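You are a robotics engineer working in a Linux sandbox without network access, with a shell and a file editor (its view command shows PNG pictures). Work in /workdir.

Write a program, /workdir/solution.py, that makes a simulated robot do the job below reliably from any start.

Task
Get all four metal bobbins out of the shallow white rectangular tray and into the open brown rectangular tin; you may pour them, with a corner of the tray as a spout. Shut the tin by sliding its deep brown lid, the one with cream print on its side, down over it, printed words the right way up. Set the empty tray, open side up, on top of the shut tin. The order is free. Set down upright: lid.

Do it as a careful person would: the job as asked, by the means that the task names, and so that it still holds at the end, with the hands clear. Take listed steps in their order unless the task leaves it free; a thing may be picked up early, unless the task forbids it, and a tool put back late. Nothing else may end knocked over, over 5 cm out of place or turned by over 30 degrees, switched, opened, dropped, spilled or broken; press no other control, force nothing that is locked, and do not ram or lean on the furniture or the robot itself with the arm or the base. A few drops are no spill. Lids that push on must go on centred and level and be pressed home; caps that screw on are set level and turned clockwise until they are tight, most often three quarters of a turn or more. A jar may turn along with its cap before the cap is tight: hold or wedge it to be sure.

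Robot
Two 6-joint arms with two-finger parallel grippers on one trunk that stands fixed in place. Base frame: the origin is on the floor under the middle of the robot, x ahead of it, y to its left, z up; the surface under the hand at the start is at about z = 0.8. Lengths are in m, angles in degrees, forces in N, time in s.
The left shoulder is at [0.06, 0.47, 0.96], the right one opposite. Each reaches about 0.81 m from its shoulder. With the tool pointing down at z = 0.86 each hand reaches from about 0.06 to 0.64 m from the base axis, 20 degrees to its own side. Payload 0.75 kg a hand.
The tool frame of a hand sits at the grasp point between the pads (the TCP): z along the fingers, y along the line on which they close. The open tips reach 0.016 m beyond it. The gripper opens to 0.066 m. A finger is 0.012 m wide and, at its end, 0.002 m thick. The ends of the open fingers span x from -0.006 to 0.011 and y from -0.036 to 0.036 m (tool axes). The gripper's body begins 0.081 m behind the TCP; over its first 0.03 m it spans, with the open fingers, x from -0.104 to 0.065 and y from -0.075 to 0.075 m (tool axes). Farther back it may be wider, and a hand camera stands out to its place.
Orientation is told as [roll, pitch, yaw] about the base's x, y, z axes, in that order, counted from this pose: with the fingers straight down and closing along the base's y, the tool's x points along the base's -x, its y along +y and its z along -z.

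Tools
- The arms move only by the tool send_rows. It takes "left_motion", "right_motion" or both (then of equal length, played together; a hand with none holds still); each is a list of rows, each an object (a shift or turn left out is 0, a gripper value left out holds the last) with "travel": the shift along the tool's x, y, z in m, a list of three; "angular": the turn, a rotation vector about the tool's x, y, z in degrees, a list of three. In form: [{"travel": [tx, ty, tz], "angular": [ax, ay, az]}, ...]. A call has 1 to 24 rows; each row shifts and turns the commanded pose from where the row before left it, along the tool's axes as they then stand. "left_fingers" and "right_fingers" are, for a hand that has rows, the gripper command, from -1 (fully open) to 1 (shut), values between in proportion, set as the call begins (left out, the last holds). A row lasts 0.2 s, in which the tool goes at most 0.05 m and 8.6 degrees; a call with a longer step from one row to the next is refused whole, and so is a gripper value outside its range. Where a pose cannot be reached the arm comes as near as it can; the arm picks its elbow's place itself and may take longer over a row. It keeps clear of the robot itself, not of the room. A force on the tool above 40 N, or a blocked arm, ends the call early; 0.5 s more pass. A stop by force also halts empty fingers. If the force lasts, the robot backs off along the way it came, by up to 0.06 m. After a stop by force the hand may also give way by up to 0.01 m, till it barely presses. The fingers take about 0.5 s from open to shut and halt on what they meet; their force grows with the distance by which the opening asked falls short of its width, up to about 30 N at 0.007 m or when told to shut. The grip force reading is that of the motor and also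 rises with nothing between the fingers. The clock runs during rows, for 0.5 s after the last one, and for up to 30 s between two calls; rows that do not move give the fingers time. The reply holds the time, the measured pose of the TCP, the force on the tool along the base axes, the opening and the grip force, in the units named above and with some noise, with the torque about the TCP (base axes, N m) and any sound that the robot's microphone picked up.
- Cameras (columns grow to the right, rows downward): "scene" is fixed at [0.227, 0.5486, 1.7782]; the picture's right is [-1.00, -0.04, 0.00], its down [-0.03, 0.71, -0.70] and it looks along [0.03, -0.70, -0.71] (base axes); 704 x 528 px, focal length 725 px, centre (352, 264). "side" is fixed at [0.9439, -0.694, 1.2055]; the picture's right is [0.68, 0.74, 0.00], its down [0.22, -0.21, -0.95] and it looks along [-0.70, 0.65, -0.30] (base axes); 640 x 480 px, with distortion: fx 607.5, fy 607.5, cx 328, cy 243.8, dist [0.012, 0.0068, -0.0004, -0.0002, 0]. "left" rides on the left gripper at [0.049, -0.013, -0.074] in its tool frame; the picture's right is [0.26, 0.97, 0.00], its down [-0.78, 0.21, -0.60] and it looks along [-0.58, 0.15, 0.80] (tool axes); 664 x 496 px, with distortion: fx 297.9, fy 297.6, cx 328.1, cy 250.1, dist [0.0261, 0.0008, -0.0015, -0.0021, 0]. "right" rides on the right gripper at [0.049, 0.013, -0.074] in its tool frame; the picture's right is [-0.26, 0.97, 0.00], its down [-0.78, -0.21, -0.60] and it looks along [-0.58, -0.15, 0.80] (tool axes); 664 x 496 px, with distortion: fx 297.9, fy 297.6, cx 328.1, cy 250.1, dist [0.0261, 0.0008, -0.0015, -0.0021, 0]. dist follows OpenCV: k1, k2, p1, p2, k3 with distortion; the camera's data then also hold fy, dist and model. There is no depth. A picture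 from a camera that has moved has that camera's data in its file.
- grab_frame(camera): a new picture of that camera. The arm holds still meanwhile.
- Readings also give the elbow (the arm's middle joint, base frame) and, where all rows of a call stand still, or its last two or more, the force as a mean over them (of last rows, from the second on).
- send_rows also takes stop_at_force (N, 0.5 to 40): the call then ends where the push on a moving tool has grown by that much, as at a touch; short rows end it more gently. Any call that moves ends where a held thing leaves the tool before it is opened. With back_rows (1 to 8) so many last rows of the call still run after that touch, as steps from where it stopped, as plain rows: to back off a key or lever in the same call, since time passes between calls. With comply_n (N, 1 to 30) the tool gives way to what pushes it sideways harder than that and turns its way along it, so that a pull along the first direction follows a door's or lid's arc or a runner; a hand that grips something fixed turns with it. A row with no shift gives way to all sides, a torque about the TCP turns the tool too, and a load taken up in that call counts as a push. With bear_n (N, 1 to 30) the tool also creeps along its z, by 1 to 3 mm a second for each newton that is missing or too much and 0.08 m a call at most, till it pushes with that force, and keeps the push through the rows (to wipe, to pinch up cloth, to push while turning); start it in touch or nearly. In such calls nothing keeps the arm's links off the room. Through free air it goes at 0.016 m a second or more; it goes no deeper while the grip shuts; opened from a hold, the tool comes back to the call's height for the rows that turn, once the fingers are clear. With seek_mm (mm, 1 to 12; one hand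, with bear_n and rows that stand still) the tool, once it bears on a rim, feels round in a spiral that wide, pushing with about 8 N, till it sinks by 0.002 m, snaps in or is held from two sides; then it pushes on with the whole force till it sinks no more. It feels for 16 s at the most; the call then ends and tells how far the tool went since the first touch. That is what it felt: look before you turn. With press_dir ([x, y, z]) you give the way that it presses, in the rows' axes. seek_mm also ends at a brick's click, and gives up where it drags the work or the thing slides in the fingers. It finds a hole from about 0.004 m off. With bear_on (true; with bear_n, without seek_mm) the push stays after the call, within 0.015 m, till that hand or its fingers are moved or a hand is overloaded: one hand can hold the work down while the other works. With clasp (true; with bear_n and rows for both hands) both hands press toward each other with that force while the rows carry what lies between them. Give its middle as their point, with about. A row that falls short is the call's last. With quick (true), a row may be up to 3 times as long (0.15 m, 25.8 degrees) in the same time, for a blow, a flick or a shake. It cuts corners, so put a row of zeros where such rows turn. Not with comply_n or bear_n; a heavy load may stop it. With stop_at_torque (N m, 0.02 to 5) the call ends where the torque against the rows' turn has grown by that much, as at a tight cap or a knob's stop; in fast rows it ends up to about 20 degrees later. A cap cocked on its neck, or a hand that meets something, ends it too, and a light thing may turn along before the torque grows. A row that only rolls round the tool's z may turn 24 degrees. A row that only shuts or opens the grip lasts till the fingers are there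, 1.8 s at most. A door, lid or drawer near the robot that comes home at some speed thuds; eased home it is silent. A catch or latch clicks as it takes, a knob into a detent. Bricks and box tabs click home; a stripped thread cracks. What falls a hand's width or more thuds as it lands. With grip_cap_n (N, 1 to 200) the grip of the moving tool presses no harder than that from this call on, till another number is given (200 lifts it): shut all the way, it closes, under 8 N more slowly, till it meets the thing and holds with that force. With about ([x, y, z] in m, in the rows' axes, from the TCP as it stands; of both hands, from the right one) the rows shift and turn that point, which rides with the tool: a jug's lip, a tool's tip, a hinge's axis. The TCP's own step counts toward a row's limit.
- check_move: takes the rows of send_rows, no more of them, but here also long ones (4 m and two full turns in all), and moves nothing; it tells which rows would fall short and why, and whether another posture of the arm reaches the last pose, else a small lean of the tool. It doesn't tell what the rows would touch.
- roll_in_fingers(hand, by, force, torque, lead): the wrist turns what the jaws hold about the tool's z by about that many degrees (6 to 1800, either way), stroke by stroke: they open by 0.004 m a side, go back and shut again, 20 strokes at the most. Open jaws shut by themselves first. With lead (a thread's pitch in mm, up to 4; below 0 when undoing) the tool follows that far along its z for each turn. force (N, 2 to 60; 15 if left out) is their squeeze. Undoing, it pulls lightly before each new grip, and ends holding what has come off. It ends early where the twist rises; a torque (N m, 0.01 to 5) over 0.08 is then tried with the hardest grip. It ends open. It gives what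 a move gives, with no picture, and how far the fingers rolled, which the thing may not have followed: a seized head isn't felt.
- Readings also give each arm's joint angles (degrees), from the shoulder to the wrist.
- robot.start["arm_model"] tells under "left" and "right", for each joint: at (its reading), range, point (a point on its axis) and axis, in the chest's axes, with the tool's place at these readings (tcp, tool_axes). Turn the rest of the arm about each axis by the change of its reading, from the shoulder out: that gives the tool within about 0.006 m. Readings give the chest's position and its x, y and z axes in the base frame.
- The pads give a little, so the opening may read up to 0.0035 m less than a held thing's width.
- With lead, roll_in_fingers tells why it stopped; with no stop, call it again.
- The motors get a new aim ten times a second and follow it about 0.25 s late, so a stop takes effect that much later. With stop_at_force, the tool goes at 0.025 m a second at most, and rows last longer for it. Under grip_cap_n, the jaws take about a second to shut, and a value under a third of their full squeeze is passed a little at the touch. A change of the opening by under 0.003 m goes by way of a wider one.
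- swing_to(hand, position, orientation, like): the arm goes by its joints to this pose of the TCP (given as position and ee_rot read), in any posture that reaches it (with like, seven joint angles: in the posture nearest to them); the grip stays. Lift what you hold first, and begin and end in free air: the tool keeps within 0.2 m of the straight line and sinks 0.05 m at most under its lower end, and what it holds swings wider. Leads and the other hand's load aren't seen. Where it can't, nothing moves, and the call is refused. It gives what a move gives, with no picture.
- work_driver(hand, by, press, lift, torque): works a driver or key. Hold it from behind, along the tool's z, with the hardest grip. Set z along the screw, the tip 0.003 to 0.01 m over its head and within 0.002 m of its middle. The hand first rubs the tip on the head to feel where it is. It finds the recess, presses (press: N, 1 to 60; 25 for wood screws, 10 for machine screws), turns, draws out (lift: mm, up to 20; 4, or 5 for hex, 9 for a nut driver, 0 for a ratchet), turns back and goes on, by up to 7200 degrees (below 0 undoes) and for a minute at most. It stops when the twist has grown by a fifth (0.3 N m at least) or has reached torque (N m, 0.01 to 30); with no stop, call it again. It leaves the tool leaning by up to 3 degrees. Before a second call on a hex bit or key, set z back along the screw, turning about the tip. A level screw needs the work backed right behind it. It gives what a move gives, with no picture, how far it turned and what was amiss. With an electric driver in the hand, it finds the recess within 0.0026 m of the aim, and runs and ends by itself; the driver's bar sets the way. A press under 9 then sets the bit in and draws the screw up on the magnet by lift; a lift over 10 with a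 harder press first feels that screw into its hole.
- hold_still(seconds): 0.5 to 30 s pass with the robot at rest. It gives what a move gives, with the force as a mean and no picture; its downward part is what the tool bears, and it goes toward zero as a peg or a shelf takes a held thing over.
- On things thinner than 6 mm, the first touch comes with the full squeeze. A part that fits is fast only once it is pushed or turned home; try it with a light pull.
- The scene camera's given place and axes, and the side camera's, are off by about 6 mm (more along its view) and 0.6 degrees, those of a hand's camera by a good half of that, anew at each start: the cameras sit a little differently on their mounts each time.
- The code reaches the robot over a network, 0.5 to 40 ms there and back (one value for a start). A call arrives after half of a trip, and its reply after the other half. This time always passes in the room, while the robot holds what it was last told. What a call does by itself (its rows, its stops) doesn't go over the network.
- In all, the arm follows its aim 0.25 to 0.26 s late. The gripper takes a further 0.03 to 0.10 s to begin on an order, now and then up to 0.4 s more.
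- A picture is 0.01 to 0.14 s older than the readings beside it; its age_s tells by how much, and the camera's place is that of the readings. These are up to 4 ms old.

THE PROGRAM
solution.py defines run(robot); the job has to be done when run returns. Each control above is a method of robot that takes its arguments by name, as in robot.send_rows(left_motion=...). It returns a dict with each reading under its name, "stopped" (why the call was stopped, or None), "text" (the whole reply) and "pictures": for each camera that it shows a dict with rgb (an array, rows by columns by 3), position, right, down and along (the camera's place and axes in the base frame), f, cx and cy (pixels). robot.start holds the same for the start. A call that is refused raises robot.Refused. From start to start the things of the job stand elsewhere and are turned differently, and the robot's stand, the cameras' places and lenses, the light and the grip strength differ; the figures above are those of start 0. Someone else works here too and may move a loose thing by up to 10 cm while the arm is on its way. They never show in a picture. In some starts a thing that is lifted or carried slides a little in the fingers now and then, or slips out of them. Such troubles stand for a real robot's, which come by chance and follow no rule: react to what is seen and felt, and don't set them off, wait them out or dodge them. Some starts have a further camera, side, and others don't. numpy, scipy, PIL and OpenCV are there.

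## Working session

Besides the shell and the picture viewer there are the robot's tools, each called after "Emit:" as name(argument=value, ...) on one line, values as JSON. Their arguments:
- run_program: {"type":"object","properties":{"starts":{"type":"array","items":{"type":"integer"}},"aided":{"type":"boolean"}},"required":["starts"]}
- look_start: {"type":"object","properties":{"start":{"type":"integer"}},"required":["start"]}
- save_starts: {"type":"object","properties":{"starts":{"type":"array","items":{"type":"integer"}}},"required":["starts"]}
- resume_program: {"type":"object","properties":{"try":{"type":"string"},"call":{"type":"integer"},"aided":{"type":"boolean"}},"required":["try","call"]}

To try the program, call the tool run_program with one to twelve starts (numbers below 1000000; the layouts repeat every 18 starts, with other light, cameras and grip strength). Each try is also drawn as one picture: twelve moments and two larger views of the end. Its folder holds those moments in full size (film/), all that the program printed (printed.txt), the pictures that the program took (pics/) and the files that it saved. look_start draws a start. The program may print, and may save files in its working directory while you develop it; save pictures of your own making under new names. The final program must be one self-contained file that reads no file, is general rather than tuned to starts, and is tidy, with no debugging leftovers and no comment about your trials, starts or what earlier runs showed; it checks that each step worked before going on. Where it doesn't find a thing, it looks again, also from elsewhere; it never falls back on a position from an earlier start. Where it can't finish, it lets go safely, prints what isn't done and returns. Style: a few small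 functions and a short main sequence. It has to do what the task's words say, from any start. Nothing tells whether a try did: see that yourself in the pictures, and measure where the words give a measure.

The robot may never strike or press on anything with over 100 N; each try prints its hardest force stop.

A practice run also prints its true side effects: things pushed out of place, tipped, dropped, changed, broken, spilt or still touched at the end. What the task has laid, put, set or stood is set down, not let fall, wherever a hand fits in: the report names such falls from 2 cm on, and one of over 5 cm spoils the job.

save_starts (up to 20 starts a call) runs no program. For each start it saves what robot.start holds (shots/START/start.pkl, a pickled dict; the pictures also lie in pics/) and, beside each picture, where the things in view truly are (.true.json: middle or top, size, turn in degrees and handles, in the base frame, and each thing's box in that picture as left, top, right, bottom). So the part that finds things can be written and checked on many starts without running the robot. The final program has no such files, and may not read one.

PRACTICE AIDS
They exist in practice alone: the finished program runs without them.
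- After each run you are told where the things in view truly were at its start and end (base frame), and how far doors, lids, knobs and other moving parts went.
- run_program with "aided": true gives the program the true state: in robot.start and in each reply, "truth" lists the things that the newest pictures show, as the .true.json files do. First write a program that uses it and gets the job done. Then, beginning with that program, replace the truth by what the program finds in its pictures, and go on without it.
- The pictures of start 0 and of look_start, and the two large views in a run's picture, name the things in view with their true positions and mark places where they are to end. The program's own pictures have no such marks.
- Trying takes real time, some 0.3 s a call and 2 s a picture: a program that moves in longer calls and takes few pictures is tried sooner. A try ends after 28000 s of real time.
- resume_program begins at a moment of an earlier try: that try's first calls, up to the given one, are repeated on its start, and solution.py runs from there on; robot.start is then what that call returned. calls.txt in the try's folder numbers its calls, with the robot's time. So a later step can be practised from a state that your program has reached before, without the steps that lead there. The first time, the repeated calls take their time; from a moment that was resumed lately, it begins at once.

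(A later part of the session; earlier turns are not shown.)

Emit:
run_program(starts=[4,3,8], aided=true)

```text
start 4: the program ran to its end; ended at 367 s after 210 calls; force stops 0; side effects: none; picture: runs/009_start4/film.png
truly, at the start (base frame, m): full bobbin middle [0.363, 0.117, 0.809], turned -90.0 degrees; accessory tin middle [0.432, -0.048, 0.837], turned -150.0 degrees; empty bobbin middle [0.363, 0.067, 0.809], turned -90.0 degrees; empty bobbin middle [0.397, 0.067, 0.809], turned -90.0 degrees; full bobbin middle [0.397, 0.117, 0.809], turned -90.0 degrees; accessory tin lid middle [0.414, -0.22, 0.837], turned 129.0 degrees; bobbin tray middle [0.38, 0.092, 0.806], turned -90.0 degrees; leather panel middle [0.57, -0.25, 0.801], turned -87.0 degrees; leather wax tin middle [0.56, -0.4, 0.811], turned -90.0 degrees; leather tab middle [0.56, 0.097, 0.801], turned -83.0 degrees; leather strap middle [0.575, 0.157, 0.801], turned -95.0 degrees; leather strap middle [0.58, 0.217, 0.801], turned -86.0 degrees
truly, at the end (base frame, m): full bobbin middle [0.38, 0.146, 0.809], turned -89.0 degrees; accessory tin middle [0.432, -0.048, 0.837], turned -150.0 degrees; empty bobbin middle [0.382, 0.097, 0.809], turned -89.0 degrees; empty bobbin middle [0.414, 0.097, 0.809], turned -89.0 degrees; full bobbin middle [0.413, 0.147, 0.809], turned -89.0 degrees; accessory tin lid middle [0.414, -0.22, 0.837], turned 129.0 degrees; bobbin tray middle [0.398, 0.122, 0.806], turned -89.0 degrees; leather wax tin middle [0.56, -0.4, 0.811], turned -90.0 degrees; sponge middle [0.57, -0.53, 0.816]; leather panel middle [0.57, -0.25, 0.801], turned -87.0 degrees; leather strap middle [0.58, 0.217, 0.801], turned -86.0 degrees
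8  0.2  0.1] F -3.2 w 0.0331 
      g167 z 0.844 err [ -1.   -4.8 -14.1] [-1.4  0.7 -0.4] F -8.2 w 0.0331 
      g168 z 0.861 err [ 0.2 -0.5  2.4] [-0.1  0.3 -0.2] F -7.8 w 0.0331 
      g170 z 0.922 err [-0.2 -0.5  0.6] [ 0. -0. -0.] F -8.7 w 0.0331 
   spot 174 left tray True share 0.99 at 0.391 0.106 89.8 moved 0.9 true err [-3.8 -7.9] -1.2
   bobbins 174 [-3.3 -8.4] [-3.3 -8.4] [-4.3 -8.4] [-4.3 -9.4]
   bobbins 177 [ 1.2 -5.4]
      g179 z 0.882 err [ 0.8 -0.1  2. ] [ 0.1 -0.2 -0.3] F 2.6 w 0.0329 
      g180 z 0.867 err [-0.5 -0.4 -0.7] [ 0.1 -0.2 -0. ] F 2.0 w 0.0329 
      g181 z 0.853 err [0.2 1.4 0.4] [ 0.1 -0.1 -0.1] F 0.3 w 0.0329 
      g182 z 0.841 err [-1.6  0.3 -0.1] [0.1 0.3 0.1] F 1.0 w 0.0329 
      g183 z 0.830 err [ 1.6 -0.9  0.3] [-0.2 -0.1 -0.2] F 1.8 w 0.0329 
      g184 z 0.822 err [ 2.  -0.6  4.5] [ 0.2 -0.4 -0.3] F 5.7 w 0.0331 
      g185 z 0.822 err [2.4 0.2 4.2] [ 0.  -0.3 -0. ] F 6.8 w 0.0331 
the right hand met something
      g186 z 0.832 err [-1.7 -0.5 -4.5] [-0.4  0.6  0.2] F -4.7 w 0.0329 
      g187 z 0.844 err [-0.4 -2.2 -9.8] [-1.   0.3  0.1] F -8.1 w 0.0329 
      g188 z 0.861 err [ 0.6 -0.6  1.3] [-0.3 -0.1 -0.1] F -9.7 w 0.0329 
      g190 z 0.927 err [0.5 0.6 6.2] [ 0.4 -0.2 -0. ] F -5.1 w 0.0329 
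   spot 194 left tray True share 1.00 at 0.391 0.107 89.9 moved 1.0 true err [ -4.6 -12. ] -1.1
   bobbins 194 [ -3.1 -11.5] [ -3.1 -12. ] [ -5.1 -11.5] [ -5.1 -12. ]
   bobbins 197 [ 1.4 -5. ]
      g199 z 0.882 err [-0.1 -2.  -3.6] [-0.4  0.1 -0.1] F 2.1 w 0.0331 
      g200 z 0.867 err [ 0.2  0.2 -0.7] [ 0.1 -0.2 -0.1] F 1.5 w 0.0331 
      g201 z 0.853 err [-0.6  1.4 -0.2] [ 0.2 -0.1  0.3] F 0.8 w 0.0331 
      g202 z 0.841 err [ 1.5 -1.8  0.8] [-0.6 -0.2 -0.1] F 2.7 w 0.0331 
      g203 z 0.830 err [ 0.8 -0.5  0.1] [-0.1  0.1 -0.2] F 3.9 w 0.0331 
      g204 z 0.822 err [ 0.5 -0.1  4.7] [ 0.2 -0.1  0.2] F 5.1 w 0.0328 
      g205 z 0.822 err [1.5 1.1 4.3] [ 0.1 -0.5  0.1] F 5.7 w 0.0329 
the right hand met something
      g206 z 0.832 err [-0.7 -1.9 -5.3] [-0.7  0.4 -0.1] F -5.7 w 0.0331 
      g207 z 0.844 err [ -1.5  -3.6 -12.9] [-1.3  0.7 -0.1] F -9.0 w 0.0331 
      g208 z 0.861 err [-0.2 -0.9  0.5] [-0.3  0.2 -0.1] F -9.0 w 0.0331 
not done: fill the tin
not done: shut the tin
not done: stack the tray
right [ 0.04  0.32  0.09 -1.78  0.79  0.38  0.04 -0.1 ] [-0.01  1.81  0.23 -0.36 -0.08 -0.27]
left [ 0.03 -0.07 -0.06  2.12 -0.47  1.46  0.02 -0.  ] [ 1.7  -1.01 -6.11  0.22 -0.02 -0.1 ]
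real 588 cpu 53 calls 210

start 3: the program ran to its end; ended at 570 s after 380 calls; force stops 0; side effects: spares tin was pushed out of place; spares tin lid is still touched; picture: runs/009_start3/film.png
truly, at the start (base frame, m): full bobbin middle [0.363, 0.26, 0.809], turned -90.0 degrees; accessory tin middle [0.441, 0.055, 0.837], turned 59.0 degrees; empty bobbin middle [0.363, 0.21, 0.809], turned -90.0 degrees; empty bobbin middle [0.397, 0.21, 0.809], turned -90.0 degrees; full bobbin middle [0.397, 0.26, 0.809], turned -90.0 degrees; accessory tin lid middle [0.382, -0.185, 0.837], turned -98.0 degrees; bobbin tray middle [0.38, 0.235, 0.806], turned -90.0 degrees; leather tab middle [0.56, 0.24, 0.801], turned -83.0 degrees; leather strap middle [0.575, 0.3, 0.801], turned -95.0 degrees; leather strap middle [0.58, 0.36, 0.801], turned -86.0 degrees; heavy thread spool middle [0.67, 0.2, 0.822], turned -90.0 degrees
truly, at the end (base frame, m): full bobbin middle [0.507, 0.029, 0.82], turned -113.0 degrees; accessory tin middle [0.506, 0.047, 0.837], turned 53.0 degrees; empty bobbin middle [0.515, 0.056, 0.82], turned -112.0 degrees; empty bobbin middle [0.514, 0.057, 0.809], turned -148.0 degrees; full bobbin middle [0.502, 0.03, 0.809], turned -113.0 degrees; accessory tin lid middle [0.384, -0.193, 0.837], turned -98.0 degrees; bobbin tray middle [0.378, 0.236, 0.806], turned -90.0 degrees; leather panel middle [0.57, -0.3, 0.801], turned -87.0 degrees; leather strap middle [0.58, 0.36, 0.801], turned -86.0 degrees; leather strap middle [0.575, 0.3, 0.801], turned -95.0 degrees; leather tab middle [0.56, 0.24, 0.801], turned -83.0 degrees
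 dyaw 30.0 tilt 1 0 base [0.506, 0.047, 0.837] est-true [5.  8.7 7.2]
      g366 z 0.897 err [-2.4  2.9  3. ] [ 0.5 -0.2  0.4] F 6.9 w 0.0572 rel [-265.9  -42.6   31. ] dyaw 30.0 tilt 0 0 base [0.506, 0.047, 0.837] est-true [5.1 8.2 7. ]
      g367 z 0.884 err [-2.1  0.9 -0.2] [0.4 0.5 0.5] F 5.7 w 0.0572 rel [-266.9  -44.6   14. ] dyaw 30.0 tilt 1 0 base [0.506, 0.047, 0.837] est-true [4.8 8.3 7.8]
      g368 z 0.874 err [1.  0.4 0.1] [ 0.4 -0.2  0. ] F 4.5 w 0.0572 rel [-266.5  -46.8    5. ] dyaw 30.0 tilt 0 0 base [0.506, 0.047, 0.837] est-true [5.5 8.8 7.1]
      g369 z 0.867 err [1.9 0.9 2.4] [ 0.4 -0.4 -0.2] F 8.5 w 0.0572 rel [-265.1  -47.     0. ] dyaw 29.0 tilt 0 0 base [0.506, 0.047, 0.837] est-true [5.2 8.3 7.4]
      g370 z 0.862 err [2.3 3.6 7.5] [ 1.2 -0.5  0. ] F 15.8 w 0.0573 rel [-264.3  -46.4    0. ] dyaw 30.0 tilt 0 0 base [0.506, 0.047, 0.837] est-true [5.6 9.5 7.5]
      g371 z 0.876 err [-5.8 -1.  -4.4] [-0.6  0.9  0.5] F -10.2 w 0.0572 rel [-267.3  -42.4    2. ] dyaw 30.0 tilt 1 0 base [0.506, 0.047, 0.837] est-true [5.4 8.8 7.1]
      g372 z 0.888 err [-2.5 -0.5 -0.2] [-0.2  0.3  0.3] F -11.4 w 0.0572 rel [-265.5  -44.8   18. ] dyaw 30.0 tilt 0 0 base [0.506, 0.047, 0.837] est-true [5.3 9.1 7.3]
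      g373 z 0.905 err [-1.  -0.5  0.4] [ 0.1  0.3 -0.1] F -11.0 w 0.0572 rel [-264.3  -46.4   35. ] dyaw 29.0 tilt 0 0 base [0.506, 0.047, 0.837] est-true [4.8 8.9 7.8]
      g376 z 0.897 err [-1.9  2.   2.2] [ 0.4 -0.1  0.5] F 5.7 w 0.0572 rel [-266.7  -43.2   30. ] dyaw 30.0 tilt 1 0 base [0.506, 0.047, 0.837] est-true [5.6 8.4 7.2]
      g377 z 0.884 err [-1.5  0.9 -0.4] [0.3 0.5 0.2] F 5.7 w 0.0572 rel [-266.9  -44.6   14. ] dyaw 30.0 tilt 1 0 base [0.506, 0.047, 0.837] est-true [5.4 8.4 7.6]
      g378 z 0.874 err [1.2 0.4 0.9] [ 0.3 -0.  -0.1] F 5.0 w 0.0572 rel [-265.9  -47.6    5. ] dyaw 30.0 tilt 1 0 base [0.506, 0.047, 0.837] est-true [4.8 8.9 7.9]
      g379 z 0.867 err [1.3 1.4 2.7] [ 0.5 -0.4 -0.1] F 8.3 w 0.0572 rel [-265.7  -46.2    0. ] dyaw 29.0 tilt 0 0 base [0.506, 0.047, 0.837] est-true [5.6 8.7 7.7]
      g380 z 0.862 err [1.9 2.1 7.3] [ 0.7 -0.5 -0.2] F 17.4 w 0.0573 rel [-265.1  -47.     0. ] dyaw 29.0 tilt 0 0 base [0.506, 0.047, 0.837] est-true [5.1 9.3 7.2]
not done: shut the tin
not done: stack the tray
right [-0.15  0.23 -0.2  -0.04 -0.81 -0.99  0.12 -0.12] [ 1.01  1.82 -3.23 -0.34  0.1   0.07]
left [ 0.78  0.39 -0.62 -1.51 -1.34  1.06  0.48 -0.4 ] [ 2.6   1.    1.05 -0.15  0.01 -0.06]
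real 1137 cpu 63 calls 380

start 8: the program ran to its end; ended at 515 s after 350 calls; force stops 0; side effects: spares tin was pushed out of place; spares tin lid is still touched; picture: runs/009_start8/film.png
truly, at the start (base frame, m): full bobbin middle [0.363, 0.186, 0.809], turned -90.0 degrees; accessory tin middle [0.399, 0.031, 0.837], turned 89.0 degrees; empty bobbin middle [0.363, 0.136, 0.809], turned -90.0 degrees; empty bobbin middle [0.397, 0.136, 0.809], turned -90.0 degrees; full bobbin middle [0.397, 0.186, 0.809], turned -90.0 degrees; accessory tin lid middle [0.404, -0.162, 0.837], turned 115.0 degrees; bobbin tray middle [0.38, 0.161, 0.806], turned -90.0 degrees; leather tab middle [0.56, 0.166, 0.801], turned -83.0 degrees
truly, at the end (base frame, m): full bobbin middle [0.448, 0.076, 0.809], turned -90.0 degrees; accessory tin middle [0.444, 0.063, 0.837], turned 89.0 degrees; empty bobbin middle [0.447, 0.075, 0.82], turned -107.0 degrees; empty bobbin middle [0.444, 0.047, 0.82], turned -73.0 degrees; full bobbin middle [0.446, 0.047, 0.809], turned -76.0 degrees; accessory tin lid middle [0.405, -0.159, 0.837], turned 115.0 degrees; bobbin tray middle [0.374, 0.175, 0.806], turned -86.0 degrees; leather panel middle [0.57, -0.35, 0.801], turned -87.0 degrees; nail brush middle [0.72, -0.33, 0.817], turned -85.0 degrees; leather tab middle [0.56, 0.166, 0.801], turned -83.0 degrees; leather wax tin middle [0.56, -0.5, 0.811], turned -90.0 degrees; heavy thread spool middle [0.67, 0.126, 0.822], turned -90.0 degrees; leather strap middle [0.58, 0.286, 0.801], turned -86.0 degrees; leather strap middle [0.575, 0.226, 0.801], turned -95.0 degrees; dip dish middle [0.72, -0.47, 0.815], turned -90.0 degrees
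] est-true [-1.4 -1.8  8.5]
      g334 z 0.863 err [1.6 2.1 8. ] [ 0.7 -0.4 -0.3] F 15.3 w 0.0574 rel [-222.6   35.1    0. ] dyaw 26.0 tilt 0 0 base [0.444, 0.063, 0.837] est-true [-1.  -2.1  8. ]
      g335 z 0.877 err [-2.2 -1.1 -2.4] [-0.   0.6 -0.3] F -8.2 w 0.0574 rel [-224.7   36.1    3. ] dyaw 25.0 tilt 1 0 base [0.444, 0.063, 0.837] est-true [-1.9 -1.2  8.6]
      g336 z 0.889 err [-2.  -2.7 -2.4] [-0.4  0.4 -0.1] F -9.1 w 0.0574 rel [-225.7   36.1   15. ] dyaw 25.0 tilt 1 0 base [0.444, 0.063, 0.837] est-true [-1.7 -1.6  8.6]
      g337 z 0.906 err [-0.4 -1.1 -0.2] [-0.1 -0.1  0. ] F -9.1 w 0.0574 rel [-224.6   34.1   34. ] dyaw 26.0 tilt 0 0 base [0.444, 0.063, 0.837] est-true [-2.5 -1.2  8.8]
      g340 z 0.898 err [0.8 1.3 7.2] [ 0.7 -0.4  0.1] F 5.2 w 0.0574 rel [-223.6   35.1   34. ] dyaw 26.0 tilt 0 0 base [0.444, 0.063, 0.837] est-true [-1.8 -1.9  8.2]
      g341 z 0.911 err [-3.9 -1.5 -4.8] [-0.4  0.9 -0.1] F -7.4 w 0.0574 rel [-225.7   39.1   35. ] dyaw 26.0 tilt 1 0 base [0.444, 0.063, 0.837] est-true [-1.2 -1.1  8.4]
      g342 z 0.923 err [-1.1 -0.1 -0.9] [-0.  -0.   0.2] F -10.3 w 0.0574 rel [-223.7   36.1   51. ] dyaw 26.0 tilt 0 0 base [0.444, 0.063, 0.837] est-true [-2.  -1.9  8.3]
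      g343 z 0.940 err [-1.3 -0.3  1. ] [0.1 0.2 0. ] F -11.1 w 0.0574 rel [-224.7   36.1   70. ] dyaw 26.0 tilt 0 0 base [0.444, 0.063, 0.837] est-true [-2.  -1.3  8.2]
      g346 z 0.898 err [0.3 1.9 3.7] [ 0.6 -0.1  0. ] F 4.7 w 0.0573 rel [-223.7   36.1   30. ] dyaw 26.0 tilt 0 0 base [0.444, 0.063, 0.837] est-true [-1.1 -1.2  8.7]
      g347 z 0.885 err [0.1 0.5 1.3] [ 0.2  0.  -0.1] F 5.2 w 0.0573 rel [-224.7   36.1   15. ] dyaw 26.0 tilt 1 0 base [0.444, 0.063, 0.837] est-true [-1.3 -1.3  8.3]
      g348 z 0.875 err [-1.3  1.  -0.4] [0.1 0.3 0.2] F 5.3 w 0.0573 rel [-223.7   37.1    3. ] dyaw 26.0 tilt 1 0 base [0.444, 0.063, 0.837] est-true [-1.5 -1.8  8.6]
      g349 z 0.868 err [0.3 2.2 3.4] [ 0.5 -0.1  0.4] F 11.2 w 0.0574 rel [-222.7   36.1    0. ] dyaw 26.0 tilt 0 0 base [0.444, 0.063, 0.837] est-true [-1.2 -1.8  8.4]
      g350 z 0.863 err [0.8 2.8 7.9] [ 0.8 -0.3 -0. ] F 18.9 w 0.0574 rel [-222.6   35.1    0. ] dyaw 26.0 tilt 0 0 base [0.444, 0.063, 0.837] est-true [-1.8 -1.5  7.9]
not done: shut the tin
not done: stack the tray
right [-0.42  0.15 -0.23  0.53  1.29 -2.7  -0.3  -0.02] [-0.13 -0.02  1.41 -0.14  0.06 -0.05]
left [ 0.86 -0.5   0.83 -1.03 -1.42 -2.1   0.91 -0.3 ] [-0.01 -0.26  0.74 -0.09  0.03  0.05]
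real 1052 cpu 55 calls 350
```

```bash
cd /workdir; cut -c1-170 runs/009_start4/printed.txt | head -75
```

```text
   spot 3 right lid True share 1.00 at 0.412 -0.218 -51.5 moved 466.5 true err [-1.6  2. ] -0.5
   spot 5 right tin True share 1.00 at 0.432 -0.049 29.7 moved 434.8 true err [-0.  -1.1] -0.3
   spot 8 left tray True share 0.99 at 0.382 0.089 87.0 moved 392.1 true err [ 1.8 -2.6] -3.0
   bobbins 8 [ 2.8 -2.1] [ 3.3 -3.6] [ 0.3 -3.6] [ 0.8 -1.6]
   spot 11 right tin True share 1.00 at 0.431 -0.050 29.6 moved 1.6 true err [-1.2 -2.1] -0.4
   spot 13 right tin True share 0.99 at 0.435 -0.054 29.7 moved 5.3 true err [ 2.8 -5.5] -0.3
   spot 13 right tray True share 1.00 at 0.385 0.089 88.6 moved 3.4 true err [ 5.1 -3.2] -1.4
   spot 15 right tray True share 1.00 at 0.382 0.088 89.2 moved 3.3 true err [ 1.9 -3.9] -0.8
   spot 15 right tin True share 0.98 at 0.432 -0.054 29.4 moved 0.5 true err [ 0.3 -6. ] -0.6
   spot 17 right tray True share 1.00 at 0.382 0.087 89.1 moved 0.6 true err [ 2.3 -4.6] -0.9
   spot 19 right tray True share 0.98 at 0.382 0.087 89.1 moved 0.1 true err [ 2.5 -4.5] -0.9
   bobbins 19 [ 3.3 -5.1]
      g21 z 0.882 err [-0.2  0.1  0.7] [0.3 0.1 0.2] F 1.1 w 0.033 
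      g22 z 0.866 err [3.3 0.6 0.4] [ 0.2 -0.3 -0.4] F -0.5 w 0.033 
      g23 z 0.853 err [0.8 0.2 0.6] [-0.  -0.1 -0.1] F 1.6 w 0.033 
      g24 z 0.840 err [0.1 1.  2.2] [ 0.2 -0.2  0.2] F 2.1 w 0.033 
      g25 z 0.830 err [-1.1 -0.5  0.4] [-0.1  0.4 -0.4] F 1.6 w 0.033 
      g26 z 0.821 err [-0.7  1.7  5.6] [0.3 0.1 0. ] F 6.5 w 0.0329 
      g27 z 0.821 err [0.3 2.4 5.5] [ 0.5 -0.3  0.1] F 9.3 w 0.0329 
the right hand met something
      g28 z 0.833 err [ 0.5 -2.  -5.6] [-0.6  0.1  0.2] F -4.0 w 0.0334 
      g29 z 0.845 err [  0.   -3.4 -11.9] [-1.2  0.6 -0.4] F -8.5 w 0.0334 
      g30 z 0.862 err [-0.1 -0.7  0.9] [-0.   0.1 -0. ] F -8.4 w 0.0334 
      g32 z 0.926 err [-1.   1.   3.7] [0.3 0.1 0.3] F -7.8 w 0.0334 
   spot 36 left tray True share 1.00 at 0.382 0.087 89.1 moved 0.1 true err [-1.7 -7.5] -1.9
   bobbins 36 [-1.2 -7.5] [-1.7 -8. ] [-0.2 -8. ] [-1.7 -8. ]
   bobbins 39 [ 2.8 -5.5]
      g41 z 0.882 err [-0.7 -1.9 -2.7] [-0.5  0.1  0.2] F 1.9 w 0.0332 
      g42 z 0.866 err [ 0.9 -0.2  0.5] [-0.2  0.1 -0.3] F 0.8 w 0.0332 
      g43 z 0.853 err [0.6 0.6 1.4] [ 0.4 -0.1 -0.2] F 1.7 w 0.0332 
      g44 z 0.840 err [-0.9 -0.1 -1.1] [-0.2  0.2  0.2] F 1.6 w 0.0332 
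      g45 z 0.830 err [ 1.2 -0.8  0.6] [-0.4 -0.2 -0.1] F 1.8 w 0.0332 
      g46 z 0.821 err [0.1 1.5 5.7] [ 0.7 -0.1 -0. ] F 4.4 w 0.0329 
      g47 z 0.821 err [1.3 2.2 5.4] [ 0.6 -0.5  0.1] F 5.5 w 0.033 
the right hand met something
      g48 z 0.833 err [-0.1 -1.4 -3.4] [-0.7  0.5 -0.2] F -2.2 w 0.0331 
      g49 z 0.845 err [ -0.4  -2.9 -10.2] [-0.9  0.4 -0.2] F -5.9 w 0.0331 
      g50 z 0.862 err [-0.4 -2.  -1.8] [-0.6  0.2  0. ] F -9.0 w 0.0331 
      g52 z 0.929 err [0.4 0.8 5.3] [ 0.2 -0.3 -0. ] F -7.8 w 0.0331 
   spot 56 left tray True share 1.00 at 0.382 0.088 89.2 moved 0.5 true err [ -4.  -11.1] -1.8
   bobbins 56 [ -2.5 -11.1] [ -4.  -11.1] [ -2.5 -11.6] [ -4.  -11.1]
   bobbins 59 [ 2.5 -4.1]
      g61 z 0.882 err [0.5 0.1 1.7] [ 0.2 -0.2  0.1] F 2.0 w 0.0332 
      g62 z 0.866 err [1.1 0.8 0.4] [ 0.4 -0.2 -0.3] F 0.3 w 0.0332 
      g63 z 0.853 err [ 0.2 -1.4 -0.6] [-0.2  0.  -0.3] F 2.0 w 0.0332 
      g64 z 0.840 err [-0.2 -0.3  0.6] [-0.1  0.1  0.2] F 2.0 w 0.0332 
      g65 z 0.830 err [ 0.4  0.  -0.6] [-0.  0. -0.] F 1.7 w 0.0332 
      g66 z 0.821 err [0.6 0.6 5.3] [ 0.4 -0.2 -0. ] F 4.0 w 0.0328 
      g67 z 0.821 err [1.3 1.9 5.2] [ 0.5 -0.3 -0.1] F 7.5 w 0.0331 
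the right hand met something
      g68 z 0.832 err [-0.5 -1.4 -5.9] [-0.6  0.2  0.1] F -4.5 w 0.0331 
      g69 z 0.844 err [-0.4 -2.1 -7.1] [-0.8  0.5 -0.2] F -5.7 w 0.0332 
      g70 z 0.861 err [-0.1 -1.4 -2.7] [-0.4  0.4 -0.3] F -8.8 w 0.0332 
      g72 z 0.932 err [-0.7 -0.7  2.3] [ 0.  0. -0.] F -7.4 w 0.0332 
   spot 76 left tray True share 1.00 at 0.386 0.094 89.6 moved 7.2 true err [-2.  -8.1] -1.4
   bobbins 76 [-0.5 -8.1] [-2.  -8.6] [-0.5 -8.6] [-2.5 -8.6]
   spot 79 right tray True share 1.00 at 0.389 0.096 89.9 moved 3.7 true err [ 0.8 -5.7] -1.1
   bobbins 79 [ 1.5 -6.1]
      g81 z 0.882 err [-0.3 -2.4 -3.3] [-0.6  0.2 -0.1] F 1.9 w 0.0329 
      g82 z 0.866 err [0.8 0.9 0.6] [ 0.3 -0.2  0. ] F 0.5 w 0.0329 
      g83 z 0.852 err [-1.1 -2.  -1. ] [-0.3  0.2  0.1] F 1.0 w 0.0329 
      g84 z 0.840 err [ 2.4 -0.7  0.1] [-0.4 -0.2 -0.1] F 0.6 w 0.0329 
      g85 z 0.830 err [ 0.1 -1.1  0.7] [ 0.2  0.2 -0.4] F 2.2 w 0.0329 
      g86 z 0.821 err [1.2 1.6 5.7] [ 0.3 -0.4  0.1] F 4.1 w 0.0329 
      g87 z 0.821 err [1.7 2.1 5.1] [ 0.6 -0.4 -0.1] F 11.9 w 0.0325 
the right hand met something
      g88 z 0.832 err [-1.5 -1.6 -4.9] [-0.5  0.6 -0.1] F -4.6 w 0.033 
      g89 z 0.844 err [ -1.7  -3.8 -13.3] [-1.4  0.8 -0.1] F -8.6 w 0.033 
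      g90 z 0.861 err [-0.3 -0.2  4.7] [-0.2 -0.2  0.2] F -3.1 w 0.033 
      g92 z 0.931 err [0.9 0.7 9.2] [ 0.6 -0.3 -0.1] F -6.2 w 0.033 
   spot 96 left tray True share 1.00 at 0.389 0.097 89.9 moved 0.6 true err [-0.4 -9.2] -1.1
   bobbins 96 [ 1.1 -8.2] [-0.4 -8.7] [ 0.6 -9.2] [-0.9 -9.7]
   spot 99 right tray True share 0.90 at 0.389 0.097 89.9 moved 1.0 true err [ 0.5 -8.7] -1.1
   bobbins 99 [ 0.1 -8.7]
      g101 z 0.882 err [-0.6 -2.3 -3.6] [-0.5  0.1 -0. ] F 1.8 w 0.0331 
```

```bash
cd /workdir; grep -v "^      g" runs/009_start3/printed.txt | cut -c1-190 | head -90
```

```text
   spot 3 right lid True share 1.00 at 0.381 -0.188 81.6 moved 424.7 true err [-1.  -2.6] -0.4
   spot 5 right tin True share 1.00 at 0.441 0.058 57.6 moved 444.5 true err [-0.3  3.2] -1.4
   spot 8 left tray True share 0.99 at 0.380 0.244 -90.1 moved 451.7 true err [0. 9.] -0.1
   bobbins 8 [0. 9.] [0.5 8.5] [0.  8.5] [0.5 9. ]
   spot 10 left tin True share 0.97 at 0.439 0.061 57.7 moved 3.5 true err [-2.1  6.2] -1.3
   spot 10 left lid True share 1.00 at 0.386 -0.185 82.8 moved 5.1 true err [4.1 0.1] 0.8
   spot 12 left tin True share 0.98 at 0.444 0.057 59.4 moved 1.2 true err [3.2 2.1] 0.4
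   spot 14 left tray True share 1.00 at 0.384 0.238 -89.2 moved 0.7 true err [3.8 2.7] 0.8
   spot 14 left lid True share 0.80 at 0.386 -0.183 82.5 moved 0.6 true err [4.4 2.3] 0.5
   spot 14 left tin True share 1.00 at 0.446 0.058 58.9 moved 0.2 true err [4.7 2.6] -0.1
   spot 16 left tray True share 1.00 at 0.384 0.239 -89.6 moved 0.2 true err [4.1 3.9] 0.4
   spot 18 left tray True share 1.00 at 0.384 0.239 -89.6 moved 0.4 true err [4.4 3.7] 0.4
   bobbins 18 [4.5 4. ]
   grip 26 left 0 -> 0.0196 force 24.2
   spot 32 left tin True share 0.97 at 0.446 0.057 58.9 moved 0.3 true err [5.4 2.1] -0.1
   grip 39 left 0.033 -> 0.0331 force 0.1
   spot 45 left tray True share 0.99 at 0.385 0.239 -89.7 moved 0.2 true err [5.9 3.6] 0.3
   bobbins 45 [6.4 3.6] [5.9 4.1] [5.9 3.1]
   spot 47 left tray True share 0.99 at 0.385 0.239 -89.7 moved 0.1 true err [5.8 3.6] 0.3
   bobbins 47 [6.4 3.6]
   grip 55 left 0 -> 0.02 force 23.8
   spot 61 left tin True share 0.97 at 0.447 0.057 58.9 moved 0.1 true err [5.6 2.1] -0.1
   grip 68 left 0.033 -> 0.0335 force 0.0
   spot 74 left tray True share 0.99 at 0.385 0.238 -89.7 moved 0.0 true err [5.8 2.4] 0.3
   bobbins 74 [5.3 2.4] [5.8 2.4]
   spot 76 left tray True share 0.99 at 0.385 0.238 -89.6 moved 0.2 true err [6.  2.4] 0.4
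   bobbins 76 [5.8 2.4]
   grip 84 left 0 -> 0.0 force 18.6
the fingers missed the bobbin
   grip 85 left 0.012 -> 0.012 force 0.0
   spot 91 left tray True share 0.96 at 0.385 0.238 -89.6 moved 0.0 true err [6.  2.4] 0.4
   bobbins 91 [6.  1.9] [7.  2.9]
   spot 93 left tray True share 1.00 at 0.385 0.238 -89.6 moved 0.2 true err [6.2 2.4] 0.4
   bobbins 93 [7.  3.4]
   grip 101 left 0 -> 0.0196 force 24.1
   spot 107 left tin True share 1.00 at 0.447 0.057 58.9 moved 0.1 true err [5.9 2. ] -0.1
   grip 114 left 0.033 -> 0.0337 force 0.0
   spot 120 left tray True share 0.88 at 0.385 0.238 -89.6 moved 0.1 true err [7.  2.4] 0.4
   bobbins 120 [7.  2.4]
   spot 122 left tray True share 0.98 at 0.385 0.238 -89.6 moved 0.4 true err [7.3 2.2] 0.4
   bobbins 122 [7.5 1.4]
   grip 130 left 0 -> 0.0191 force 24.0
   spot 136 left tin True share 0.98 at 0.447 0.057 58.9 moved 0.1 true err [6.3 1.6] -0.1
   grip 143 left 0.033 -> 0.0334 force 0.0
   spot 149 left tray True share 0.90 at 0.385 0.238 -89.6 moved 0.0 true err [7.3 2.1] 0.4
   bobbins 149
   spot 152 right tin True share 1.00 at 0.448 0.057 59.0 moved 0.3 true err [6.6 1.7] -0.0
   spot 154 right tin True share 1.00 at 0.448 0.057 59.1 moved 1.0 true err [7.4 2.2] 0.1
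   spot 154 right tray True share 0.98 at 0.386 0.239 -89.4 moved 0.2 true err [7.8 2.6] 0.6
   spot 156 right lid True share 0.90 at 0.389 -0.184 82.6 moved 0.5 true err [7.3 1. ] 0.6
   spot 158 right lid True share 0.97 at 0.389 -0.184 82.6 moved 0.2 true err [7.4 0.9] 0.6
   spot 158 right tray True share 0.88 at 0.386 0.238 -89.5 moved 0.1 true err [7.5 2.3] 0.5
   spot 160 right lid True share 0.96 at 0.388 -0.185 82.3 moved 1.1 true err [6.3 0.1] 0.3
   spot 160 right tin True share 0.84 at 0.447 0.055 58.9 moved 0.6 true err [6.1 0.5] -0.1
   spot 160 right tray True share 0.93 at 0.385 0.237 -89.6 moved 0.1 true err [7.1 1.1] 0.4
   grip 166 right 0 -> 0.0575 force 23.9
   load 172 lid change [0. 0. 0. 0. 0. 0.] rel [ -49.3 -104.3  125. ] dyaw 0.0 tilt 1 0 base [0.441, 0.055, 0.837] est-true [6.3 0.1 3.3]
   spot 172 right tin True share 1.00 at 0.447 0.055 58.9 moved 0.6 true err [5.8 0.1] -0.1
   spot 172 right tray True share 0.98 at 0.385 0.237 -89.7 moved 0.3 true err [6.6 0.9] 0.3
the right hand met something
   load 191 lid change [0. 0. 0. 0. 0. 0.] rel [-50.9 -95.9 107. ] dyaw 0.0 tilt 2 0 base [0.452, 0.054, 0.837] est-true [ 4.9 -0.3  8.7]
   spot 191 right tin False share 0.32 at 0.447 0.055 58.9 moved 0.0 true err [-5.4  1. ] -0.1
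   spot 191 right tray True share 0.97 at 0.384 0.237 -89.7 moved 0.3 true err [6.5 0.6] 0.3
   spot 194 left tin True share 1.00 at 0.455 0.052 58.9 moved 9.0 true err [ 3.  -2.3] -0.1
the right hand met something
   load 214 lid change [0. 0. 0. 0. 0. 0.] rel [-48.7 -97.6 107. ] dyaw 0.0 tilt 1 0 base [0.459, 0.051, 0.837] est-true [ 5.4 -0.1  8.1]
   spot 214 right tin False share 0.29 at 0.455 0.052 58.9 moved 0.0 true err [-4.   0.7] 0.9
   spot 214 right tray True share 0.98 at 0.384 0.236 -89.8 moved 0.2 true err [6.3 0.4] 0.2
   spot 217 left tin False share 0.65 at 0.455 0.052 58.9 moved 0.0 true err [-4.   0.7] 0.9
   spot 219 left tin True share 1.00 at 0.463 0.054 58.2 moved 8.5 true err [4.3 2.7] 0.2
the right hand met something
   load 239 lid change [0. 0. 0. 0. 0. 0.] rel [-51.4 -95.  108. ] dyaw -1.0 tilt 1 0 base [0.468, 0.052, 0.837] est-true [4.9 0.6 8.9]
   spot 239 right tin False share 0.32 at 0.463 0.054 58.2 moved 0.0 true err [-4.7  1.7] -0.8
   spot 239 right tray True share 0.98 at 0.384 0.236 -89.8 moved 0.2 true err [6.1 0.3] 0.2
   spot 242 left tin True share 1.00 at 0.470 0.050 58.8 moved 7.5 true err [ 2.1 -1.5] -0.2
the right hand met something
   load 262 lid change [0. 0. 0. 0. 0. 0.] rel [-49.8 -97.6 108. ] dyaw -1.0 tilt 2 0 base [0.474, 0.049, 0.837] est-true [4.5 0.8 8.7]
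   spot 262 right tin False share 0.33 at 0.470 0.050 58.8 moved 0.0 true err [-3.9  1.5] -0.2
   spot 262 right tray True share 0.96 at 0.384 0.236 -89.8 moved 0.2 true err [5.9 0.1] 0.2
   spot 265 left tin True share 0.98 at 0.477 0.050 58.6 moved 7.4 true err [3.5 0.9] -0.4
the right hand met something
   load 286 lid change [0. 0. 0. 0. 0. 0.] rel [-52.8 -94.7 107. ] dyaw -1.0 tilt 2 0 base [0.484, 0.046, 0.837] est-true [5.8 3.3 7.8]
   spot 286 right tin False share 0.34 at 0.477 0.050 58.6 moved 0.0 true err [-6.5  3.9] -0.4
   spot 286 right tray True share 0.89 at 0.384 0.236 -89.9 moved 0.2 true err [5.8 0. ] 0.1
   spot 289 left tin True share 1.00 at 0.485 0.043 59.0 moved 10.2 true err [ 1.1 -2.9] -0.0
the right hand met something
   load 306 lid change [0. 0. 0. 0. 0. 0.] rel [ -60.4 -101.4  104. ] dyaw 1.0 tilt 7 0 base [0.491, 0.05, 0.837] est-true [5.7 3.  9.4]
   spot 306 right tin True share 0.84 at 0.494 0.046 57.6 moved 8.9 true err [ 2.6 -4.2] -0.4
   spot 306 right tray True share 0.87 at 0.384 0.236 -89.9 moved 0.1 true err [ 5.7 -0.1] 0.1
the right hand met something
```

```bash
cd /workdir; awk '/grip 166/,/spot 217/' runs/009_start3/printed.txt | cut -c1-200; awk '/spot 76 /,/grip 85/' runs/009_start3/printed.txt | cut -c1-200
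```

```text
   grip 166 right 0 -> 0.0575 force 23.9
      g167 z 0.869 err [-3.1 -1.5 -3.8] [-0.4  0.5  0.3] F -11.1 w 0.0575 rel [-237.7  -70.5    3. ] dyaw 24.0 tilt 0 0 base [0.441, 0.055, 0.837] est-true [ 5.6  1.3 -0.2]
      g168 z 0.881 err [-1.1  0.3 -0.4] [-0.   0.3 -0.1] F -10.1 w 0.0575 rel [-235.4  -70.3   18. ] dyaw 24.0 tilt 0 0 base [0.441, 0.055, 0.837] est-true [6.3 0.9 0.2]
      g169 z 0.898 err [-0.8  0.1 -0.5] [0.1 0.2 0.2] F -10.7 w 0.0575 rel [-234.9  -71.1   35. ] dyaw 24.0 tilt 0 0 base [0.441, 0.055, 0.837] est-true [5.6 0.6 0.1]
   load 172 lid change [0. 0. 0. 0. 0. 0.] rel [ -49.3 -104.3  125. ] dyaw 0.0 tilt 1 0 base [0.441, 0.055, 0.837] est-true [6.3 0.1 3.3]
   spot 172 right tin True share 1.00 at 0.447 0.055 58.9 moved 0.6 true err [5.8 0.1] -0.1
   spot 172 right tray True share 0.98 at 0.385 0.237 -89.7 moved 0.3 true err [6.6 0.9] 0.3
      g174 z 0.968 err [ 0.3 -1.   4.8] [-0.1 -0.5 -0. ] F 0.6 w 0.0574 rel [-18.9  23.7 104. ] dyaw -1.0 tilt 23 0 base [0.441, 0.055, 0.837] est-true [1.4 2.1 9.6]
      g175 z 0.954 err [-1.2  2.   7. ] [ 0.9 -0.4 -0. ] F 5.2 w 0.0574 rel [-16.7  23.8  93. ] dyaw -1.0 tilt 23 0 base [0.441, 0.055, 0.837] est-true [1.2 2.2 8.9]
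      g176 z 0.943 err [-0.8 -1.1 -2.7] [-0.1  0.5 -0.3] F 2.5 w 0.0574 rel [-15.4  19.9  72. ] dyaw -1.0 tilt 22 0 base [0.441, 0.055, 0.837] est-true [0.8 1.6 9.3]
      g177 z 0.938 err [-1.2  0.5  2.2] [-0.2 -0.3  0.2] F 2.3 w 0.0574 rel [-12.7  19.2  72. ] dyaw 0.0 tilt 23 0 base [0.441, 0.055, 0.837] est-true [1.3 2.5 9. ]
      g178 z 0.937 err [-0.7  0.9  1.7] [ 0.  -0.3  0.3] F 1.1 w 0.0574 rel [-8.1 18.6 71. ] dyaw 1.0 tilt 23 0 base [0.442, 0.056, 0.837] est-true [1.2 1.6 8.5]
      g179 z 0.936 err [ 2.  -0.6  1.5] [-0.2 -0.3 -0. ] F 2.6 w 0.0574 rel [-4.8 17.1 69. ] dyaw 0.0 tilt 23 1 base [0.444, 0.056, 0.838] est-true [1.2 2.1 8.4]
      g180 z 0.934 err [ 0.8 -0.6  0. ] [-0.1  0.1  0.4] F 2.6 w 0.0574 rel [-3.4 16.7 65. ] dyaw 0.0 tilt 22 0 base [0.443, 0.057, 0.838] est-true [2.1 3.1 8.6]
      g181 z 0.932 err [ 1.2 -1.3 -0.7] [-0.3 -0.1  0.1] F 1.0 w 0.0575 rel [-0.6 16.1 62. ] dyaw 0.0 tilt 22 0 base [0.443, 0.057, 0.838] est-true [2.3 3.7 8.4]
      g182 z 0.930 err [1.3 0.2 1.8] [-0.2 -0.5 -0. ] F 2.4 w 0.0575 rel [ 1.6 16.3 62. ] dyaw 0.0 tilt 22 1 base [0.444, 0.058, 0.839] est-true [2.  3.3 7.8]
      g183 z 0.932 err [-1.4  1.5  0.7] [0.  0.3 0.1] F 4.0 w 0.0575 rel [ 1.3 14.9 62. ] dyaw 0.0 tilt 21 1 base [0.445, 0.058, 0.839] est-true [1.6 2.5 8.1]
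      g184 z 0.933 err [ 1.  -0.3  1.2] [ 0.1 -0.2  0.1] F 5.1 w 0.0575 rel [ 1.   9.9 62. ] dyaw 0.0 tilt 18 6 base [0.448, 0.056, 0.84] est-true [2.  2.4 7.9]
      g185 z 0.932 err [ 2.2 -0.5  4.2] [ 0.1 -0.6  0.3] F -2.8 w 0.0575 rel [ 1.7  6.9 63. ] dyaw 0.0 tilt 15 9 base [0.45, 0.055, 0.841] est-true [2.3 1.6 7.8]
      g186 z 0.931 err [ 3.  -0.4  7.8] [ 0.4 -0.4  0.2] F -1.4 w 0.0575 rel [ 1.   4.1 65. ] dyaw 0.0 tilt 10 10 base [0.451, 0.055, 0.841] est-true [4.  1.2 8.3]
the right hand met something
      g187 z 0.945 err [-4.1  0.5 -5.6] [-0.2  1.1  0.1] F -5.1 w 0.0575 rel [-0.9  5.3 69. ] dyaw 0.0 tilt 10 0 base [0.45, 0.056, 0.837] est-true [3.5 1.8 8.8]
      g188 z 0.957 err [-1.1 -1.2 -6.6] [-0.9  0.2  0. ] F -5.7 w 0.0575 rel [-0.   5.8 80. ] dyaw 0.0 tilt 11 0 base [0.452, 0.054, 0.837] est-true [3.9 1.6 8.7]
   load 191 lid change [0. 0. 0. 0. 0. 0.] rel [-50.9 -95.9 107. ] dyaw 0.0 tilt 2 0 base [0.452, 0.054, 0.837] est-true [ 4.9 -0.3  8.7]
   spot 191 right tin False share 0.32 at 0.447 0.055 58.9 moved 0.0 true err [-5.4  1. ] -0.1
   spot 191 right tray True share 0.97 at 0.384 0.237 -89.7 moved 0.3 true err [6.5 0.6] 0.3
   spot 194 left tin True share 1.00 at 0.455 0.052 58.9 moved 9.0 true err [ 3.  -2.3] -0.1
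      g197 z 0.968 err [0.3 2.  0.8] [ 0.2 -0.1  0. ] F 5.3 w 0.0575 rel [-19.9  25.4 101. ] dyaw -1.0 tilt 24 0 base [0.452, 0.054, 0.837] est-true [1.  2.5 8.7]
      g198 z 0.954 err [-1.4  1.5 -0.1] [ 0.2 -0.1  0.3] F 4.8 w 0.0575 rel [-19.4  24.5  86. ] dyaw 0.0 tilt 24 0 base [0.452, 0.054, 0.837] est-true [0.6 1.7 8.7]
      g199 z 0.943 err [-0.8 -1.3 -1.8] [-0.2  0.4 -0.1] F 3.9 w 0.0575 rel [-19.6  20.9  73. ] dyaw -1.0 tilt 23 0 base [0.452, 0.054, 0.837] est-true [1.2 2.  9.2]
      g200 z 0.938 err [-2.2 -0.6  0.2] [ 0.1  0.1 -0. ] F 1.0 w 0.0575 rel [-16.8  20.2  71. ] dyaw -1.0 tilt 24 0 base [0.452, 0.054, 0.837] est-true [0.9 2.  8.2]
      g201 z 0.937 err [0.3 1.1 1.1] [ 0.3 -0.3  0.2] F 1.6 w 0.0575 rel [-10.   19.7  70. ] dyaw 1.0 tilt 24 0 base [0.454, 0.054, 0.837] est-true [0.6 1.4 8.9]
      g202 z 0.936 err [0.8 1.6 2.1] [ 0.4 -0.2  0. ] F 1.7 w 0.0575 rel [-7.9 18.8 71. ] dyaw 2.0 tilt 24 0 base [0.454, 0.056, 0.837] est-true [1.4 1.6 8. ]
      g203 z 0.934 err [0.4 0.2 2.8] [-0.1 -0.1  0.3] F 0.9 w 0.0575 rel [-5.1 18.3 69. ] dyaw 3.0 tilt 23 0 base [0.454, 0.056, 0.837] est-true [1.  1.5 8.3]
      g204 z 0.932 err [ 1.  -0.9 -0.6] [-0.5 -0.2  0.2] F 1.3 w 0.0575 rel [-0.9 16.1 61. ] dyaw 1.0 tilt 23 1 base [0.452, 0.055, 0.839] est-true [1.4 2.9 8.4]
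      g205 z 0.930 err [0.1 0.1 0.7] [0.1 0.2 0.1] F 0.4 w 0.0575 rel [ 0.7 15.8 62. ] dyaw 1.0 tilt 22 1 base [0.452, 0.056, 0.838] est-true [1.6 2.6 7.8]
      g206 z 0.932 err [-1.7  1.3 -0.5] [-0.3 -0.1  0.6] F 1.0 w 0.0575 rel [ 1.3 14.9 62. ] dyaw 1.0 tilt 22 1 base [0.453, 0.055, 0.838] est-true [1.4 2.1 7.8]
      g207 z 0.933 err [-1.   1.2  1. ] [ 0.  -0.4  0.3] F -0.3 w 0.0575 rel [ 0.6 12.2 63. ] dyaw 1.0 tilt 19 4 base [0.456, 0.054, 0.839] est-true [2.4 1.6 7.6]
      g208 z 0.932 err [ 2.5 -1.2  4.4] [ 0.2 -0.3  0.2] F -0.1 w 0.0575 rel [ 0.2  7.2 63. ] dyaw 1.0 tilt 15 10 base [0.459, 0.052, 0.841] est-true [3.1 1.5 8. ]
      g209 z 0.931 err [1.  0.4 7.6] [ 0.3 -0.4  0.1] F -1.2 w 0.0575 rel [ 0.1  3.6 66. ] dyaw 1.0 tilt 11 8 base [0.458, 0.053, 0.84] est-true [3.3 1.8 8. ]
the right hand met something
      g210 z 0.945 err [-1.2 -0.2 -4.7] [-0.3  0.5 -0.1] F -4.7 w 0.0575 rel [ 0.1  3.6 67. ] dyaw 1.0 tilt 10 6 base [0.457, 0.053, 0.84] est-true [3.5 1.8 8.3]
      g211 z 0.957 err [-1.1 -0.9 -7. ] [-0.6  0.7 -0. ] F -7.6 w 0.0575 rel [ 0.7  6.4 80. ] dyaw 1.0 tilt 10 0 base [0.459, 0.051, 0.837] est-true [3.7 1.3 8.1]
   load 214 lid change [0. 0. 0. 0. 0. 0.] rel [-48.7 -97.6 107. ] dyaw 0.0 tilt 1 0 base [0.459, 0.051, 0.837] est-true [ 5.4 -0.1  8.1]
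   spot 214 right tin False share 0.29 at 0.455 0.052 58.9 moved 0.0 true err [-4.   0.7] 0.9
   spot 214 right tray True share 0.98 at 0.384 0.236 -89.8 moved 0.2 true err [6.3 0.4] 0.2
   spot 217 left tin False share 0.65 at 0.455 0.052 58.9 moved 0.0 true err [-4.   0.7] 0.9
   spot 76 left tray True share 0.99 at 0.385 0.238 -89.6 moved 0.2 true err [6.  2.4] 0.4
   bobbins 76 [5.8 2.4]
      g78 z 0.893 err [-0.2 -0.8  2.1] [-0.4 -0.5 -0. ] F 5.9 w 0.0329 
      g79 z 0.875 err [-0.1 -0.8 -0.1] [-0.2 -0.3  0.1] F 6.4 w 0.0329 
      g80 z 0.859 err [ 0.4 -0.9 -0.3] [-0.1 -0.1  0.1] F 6.4 w 0.0329 
      g81 z 0.845 err [0.2 0.8 0.7] [-0.1 -0.1  0.1] F 6.5 w 0.0329 
      g82 z 0.833 err [ 0.3 -0.3 -0.3] [ 0.1  0.1 -0.3] F 7.6 w 0.0329 
      g83 z 0.823 err [-0.1 -0.8 -0.4] [-0.  -0.1 -0.1] F 5.7 w 0.0329 
   grip 84 left 0 -> 0.0 force 18.6
the fingers missed the bobbin
   grip 85 left 0.012 -> 0.012 force 0.0
```

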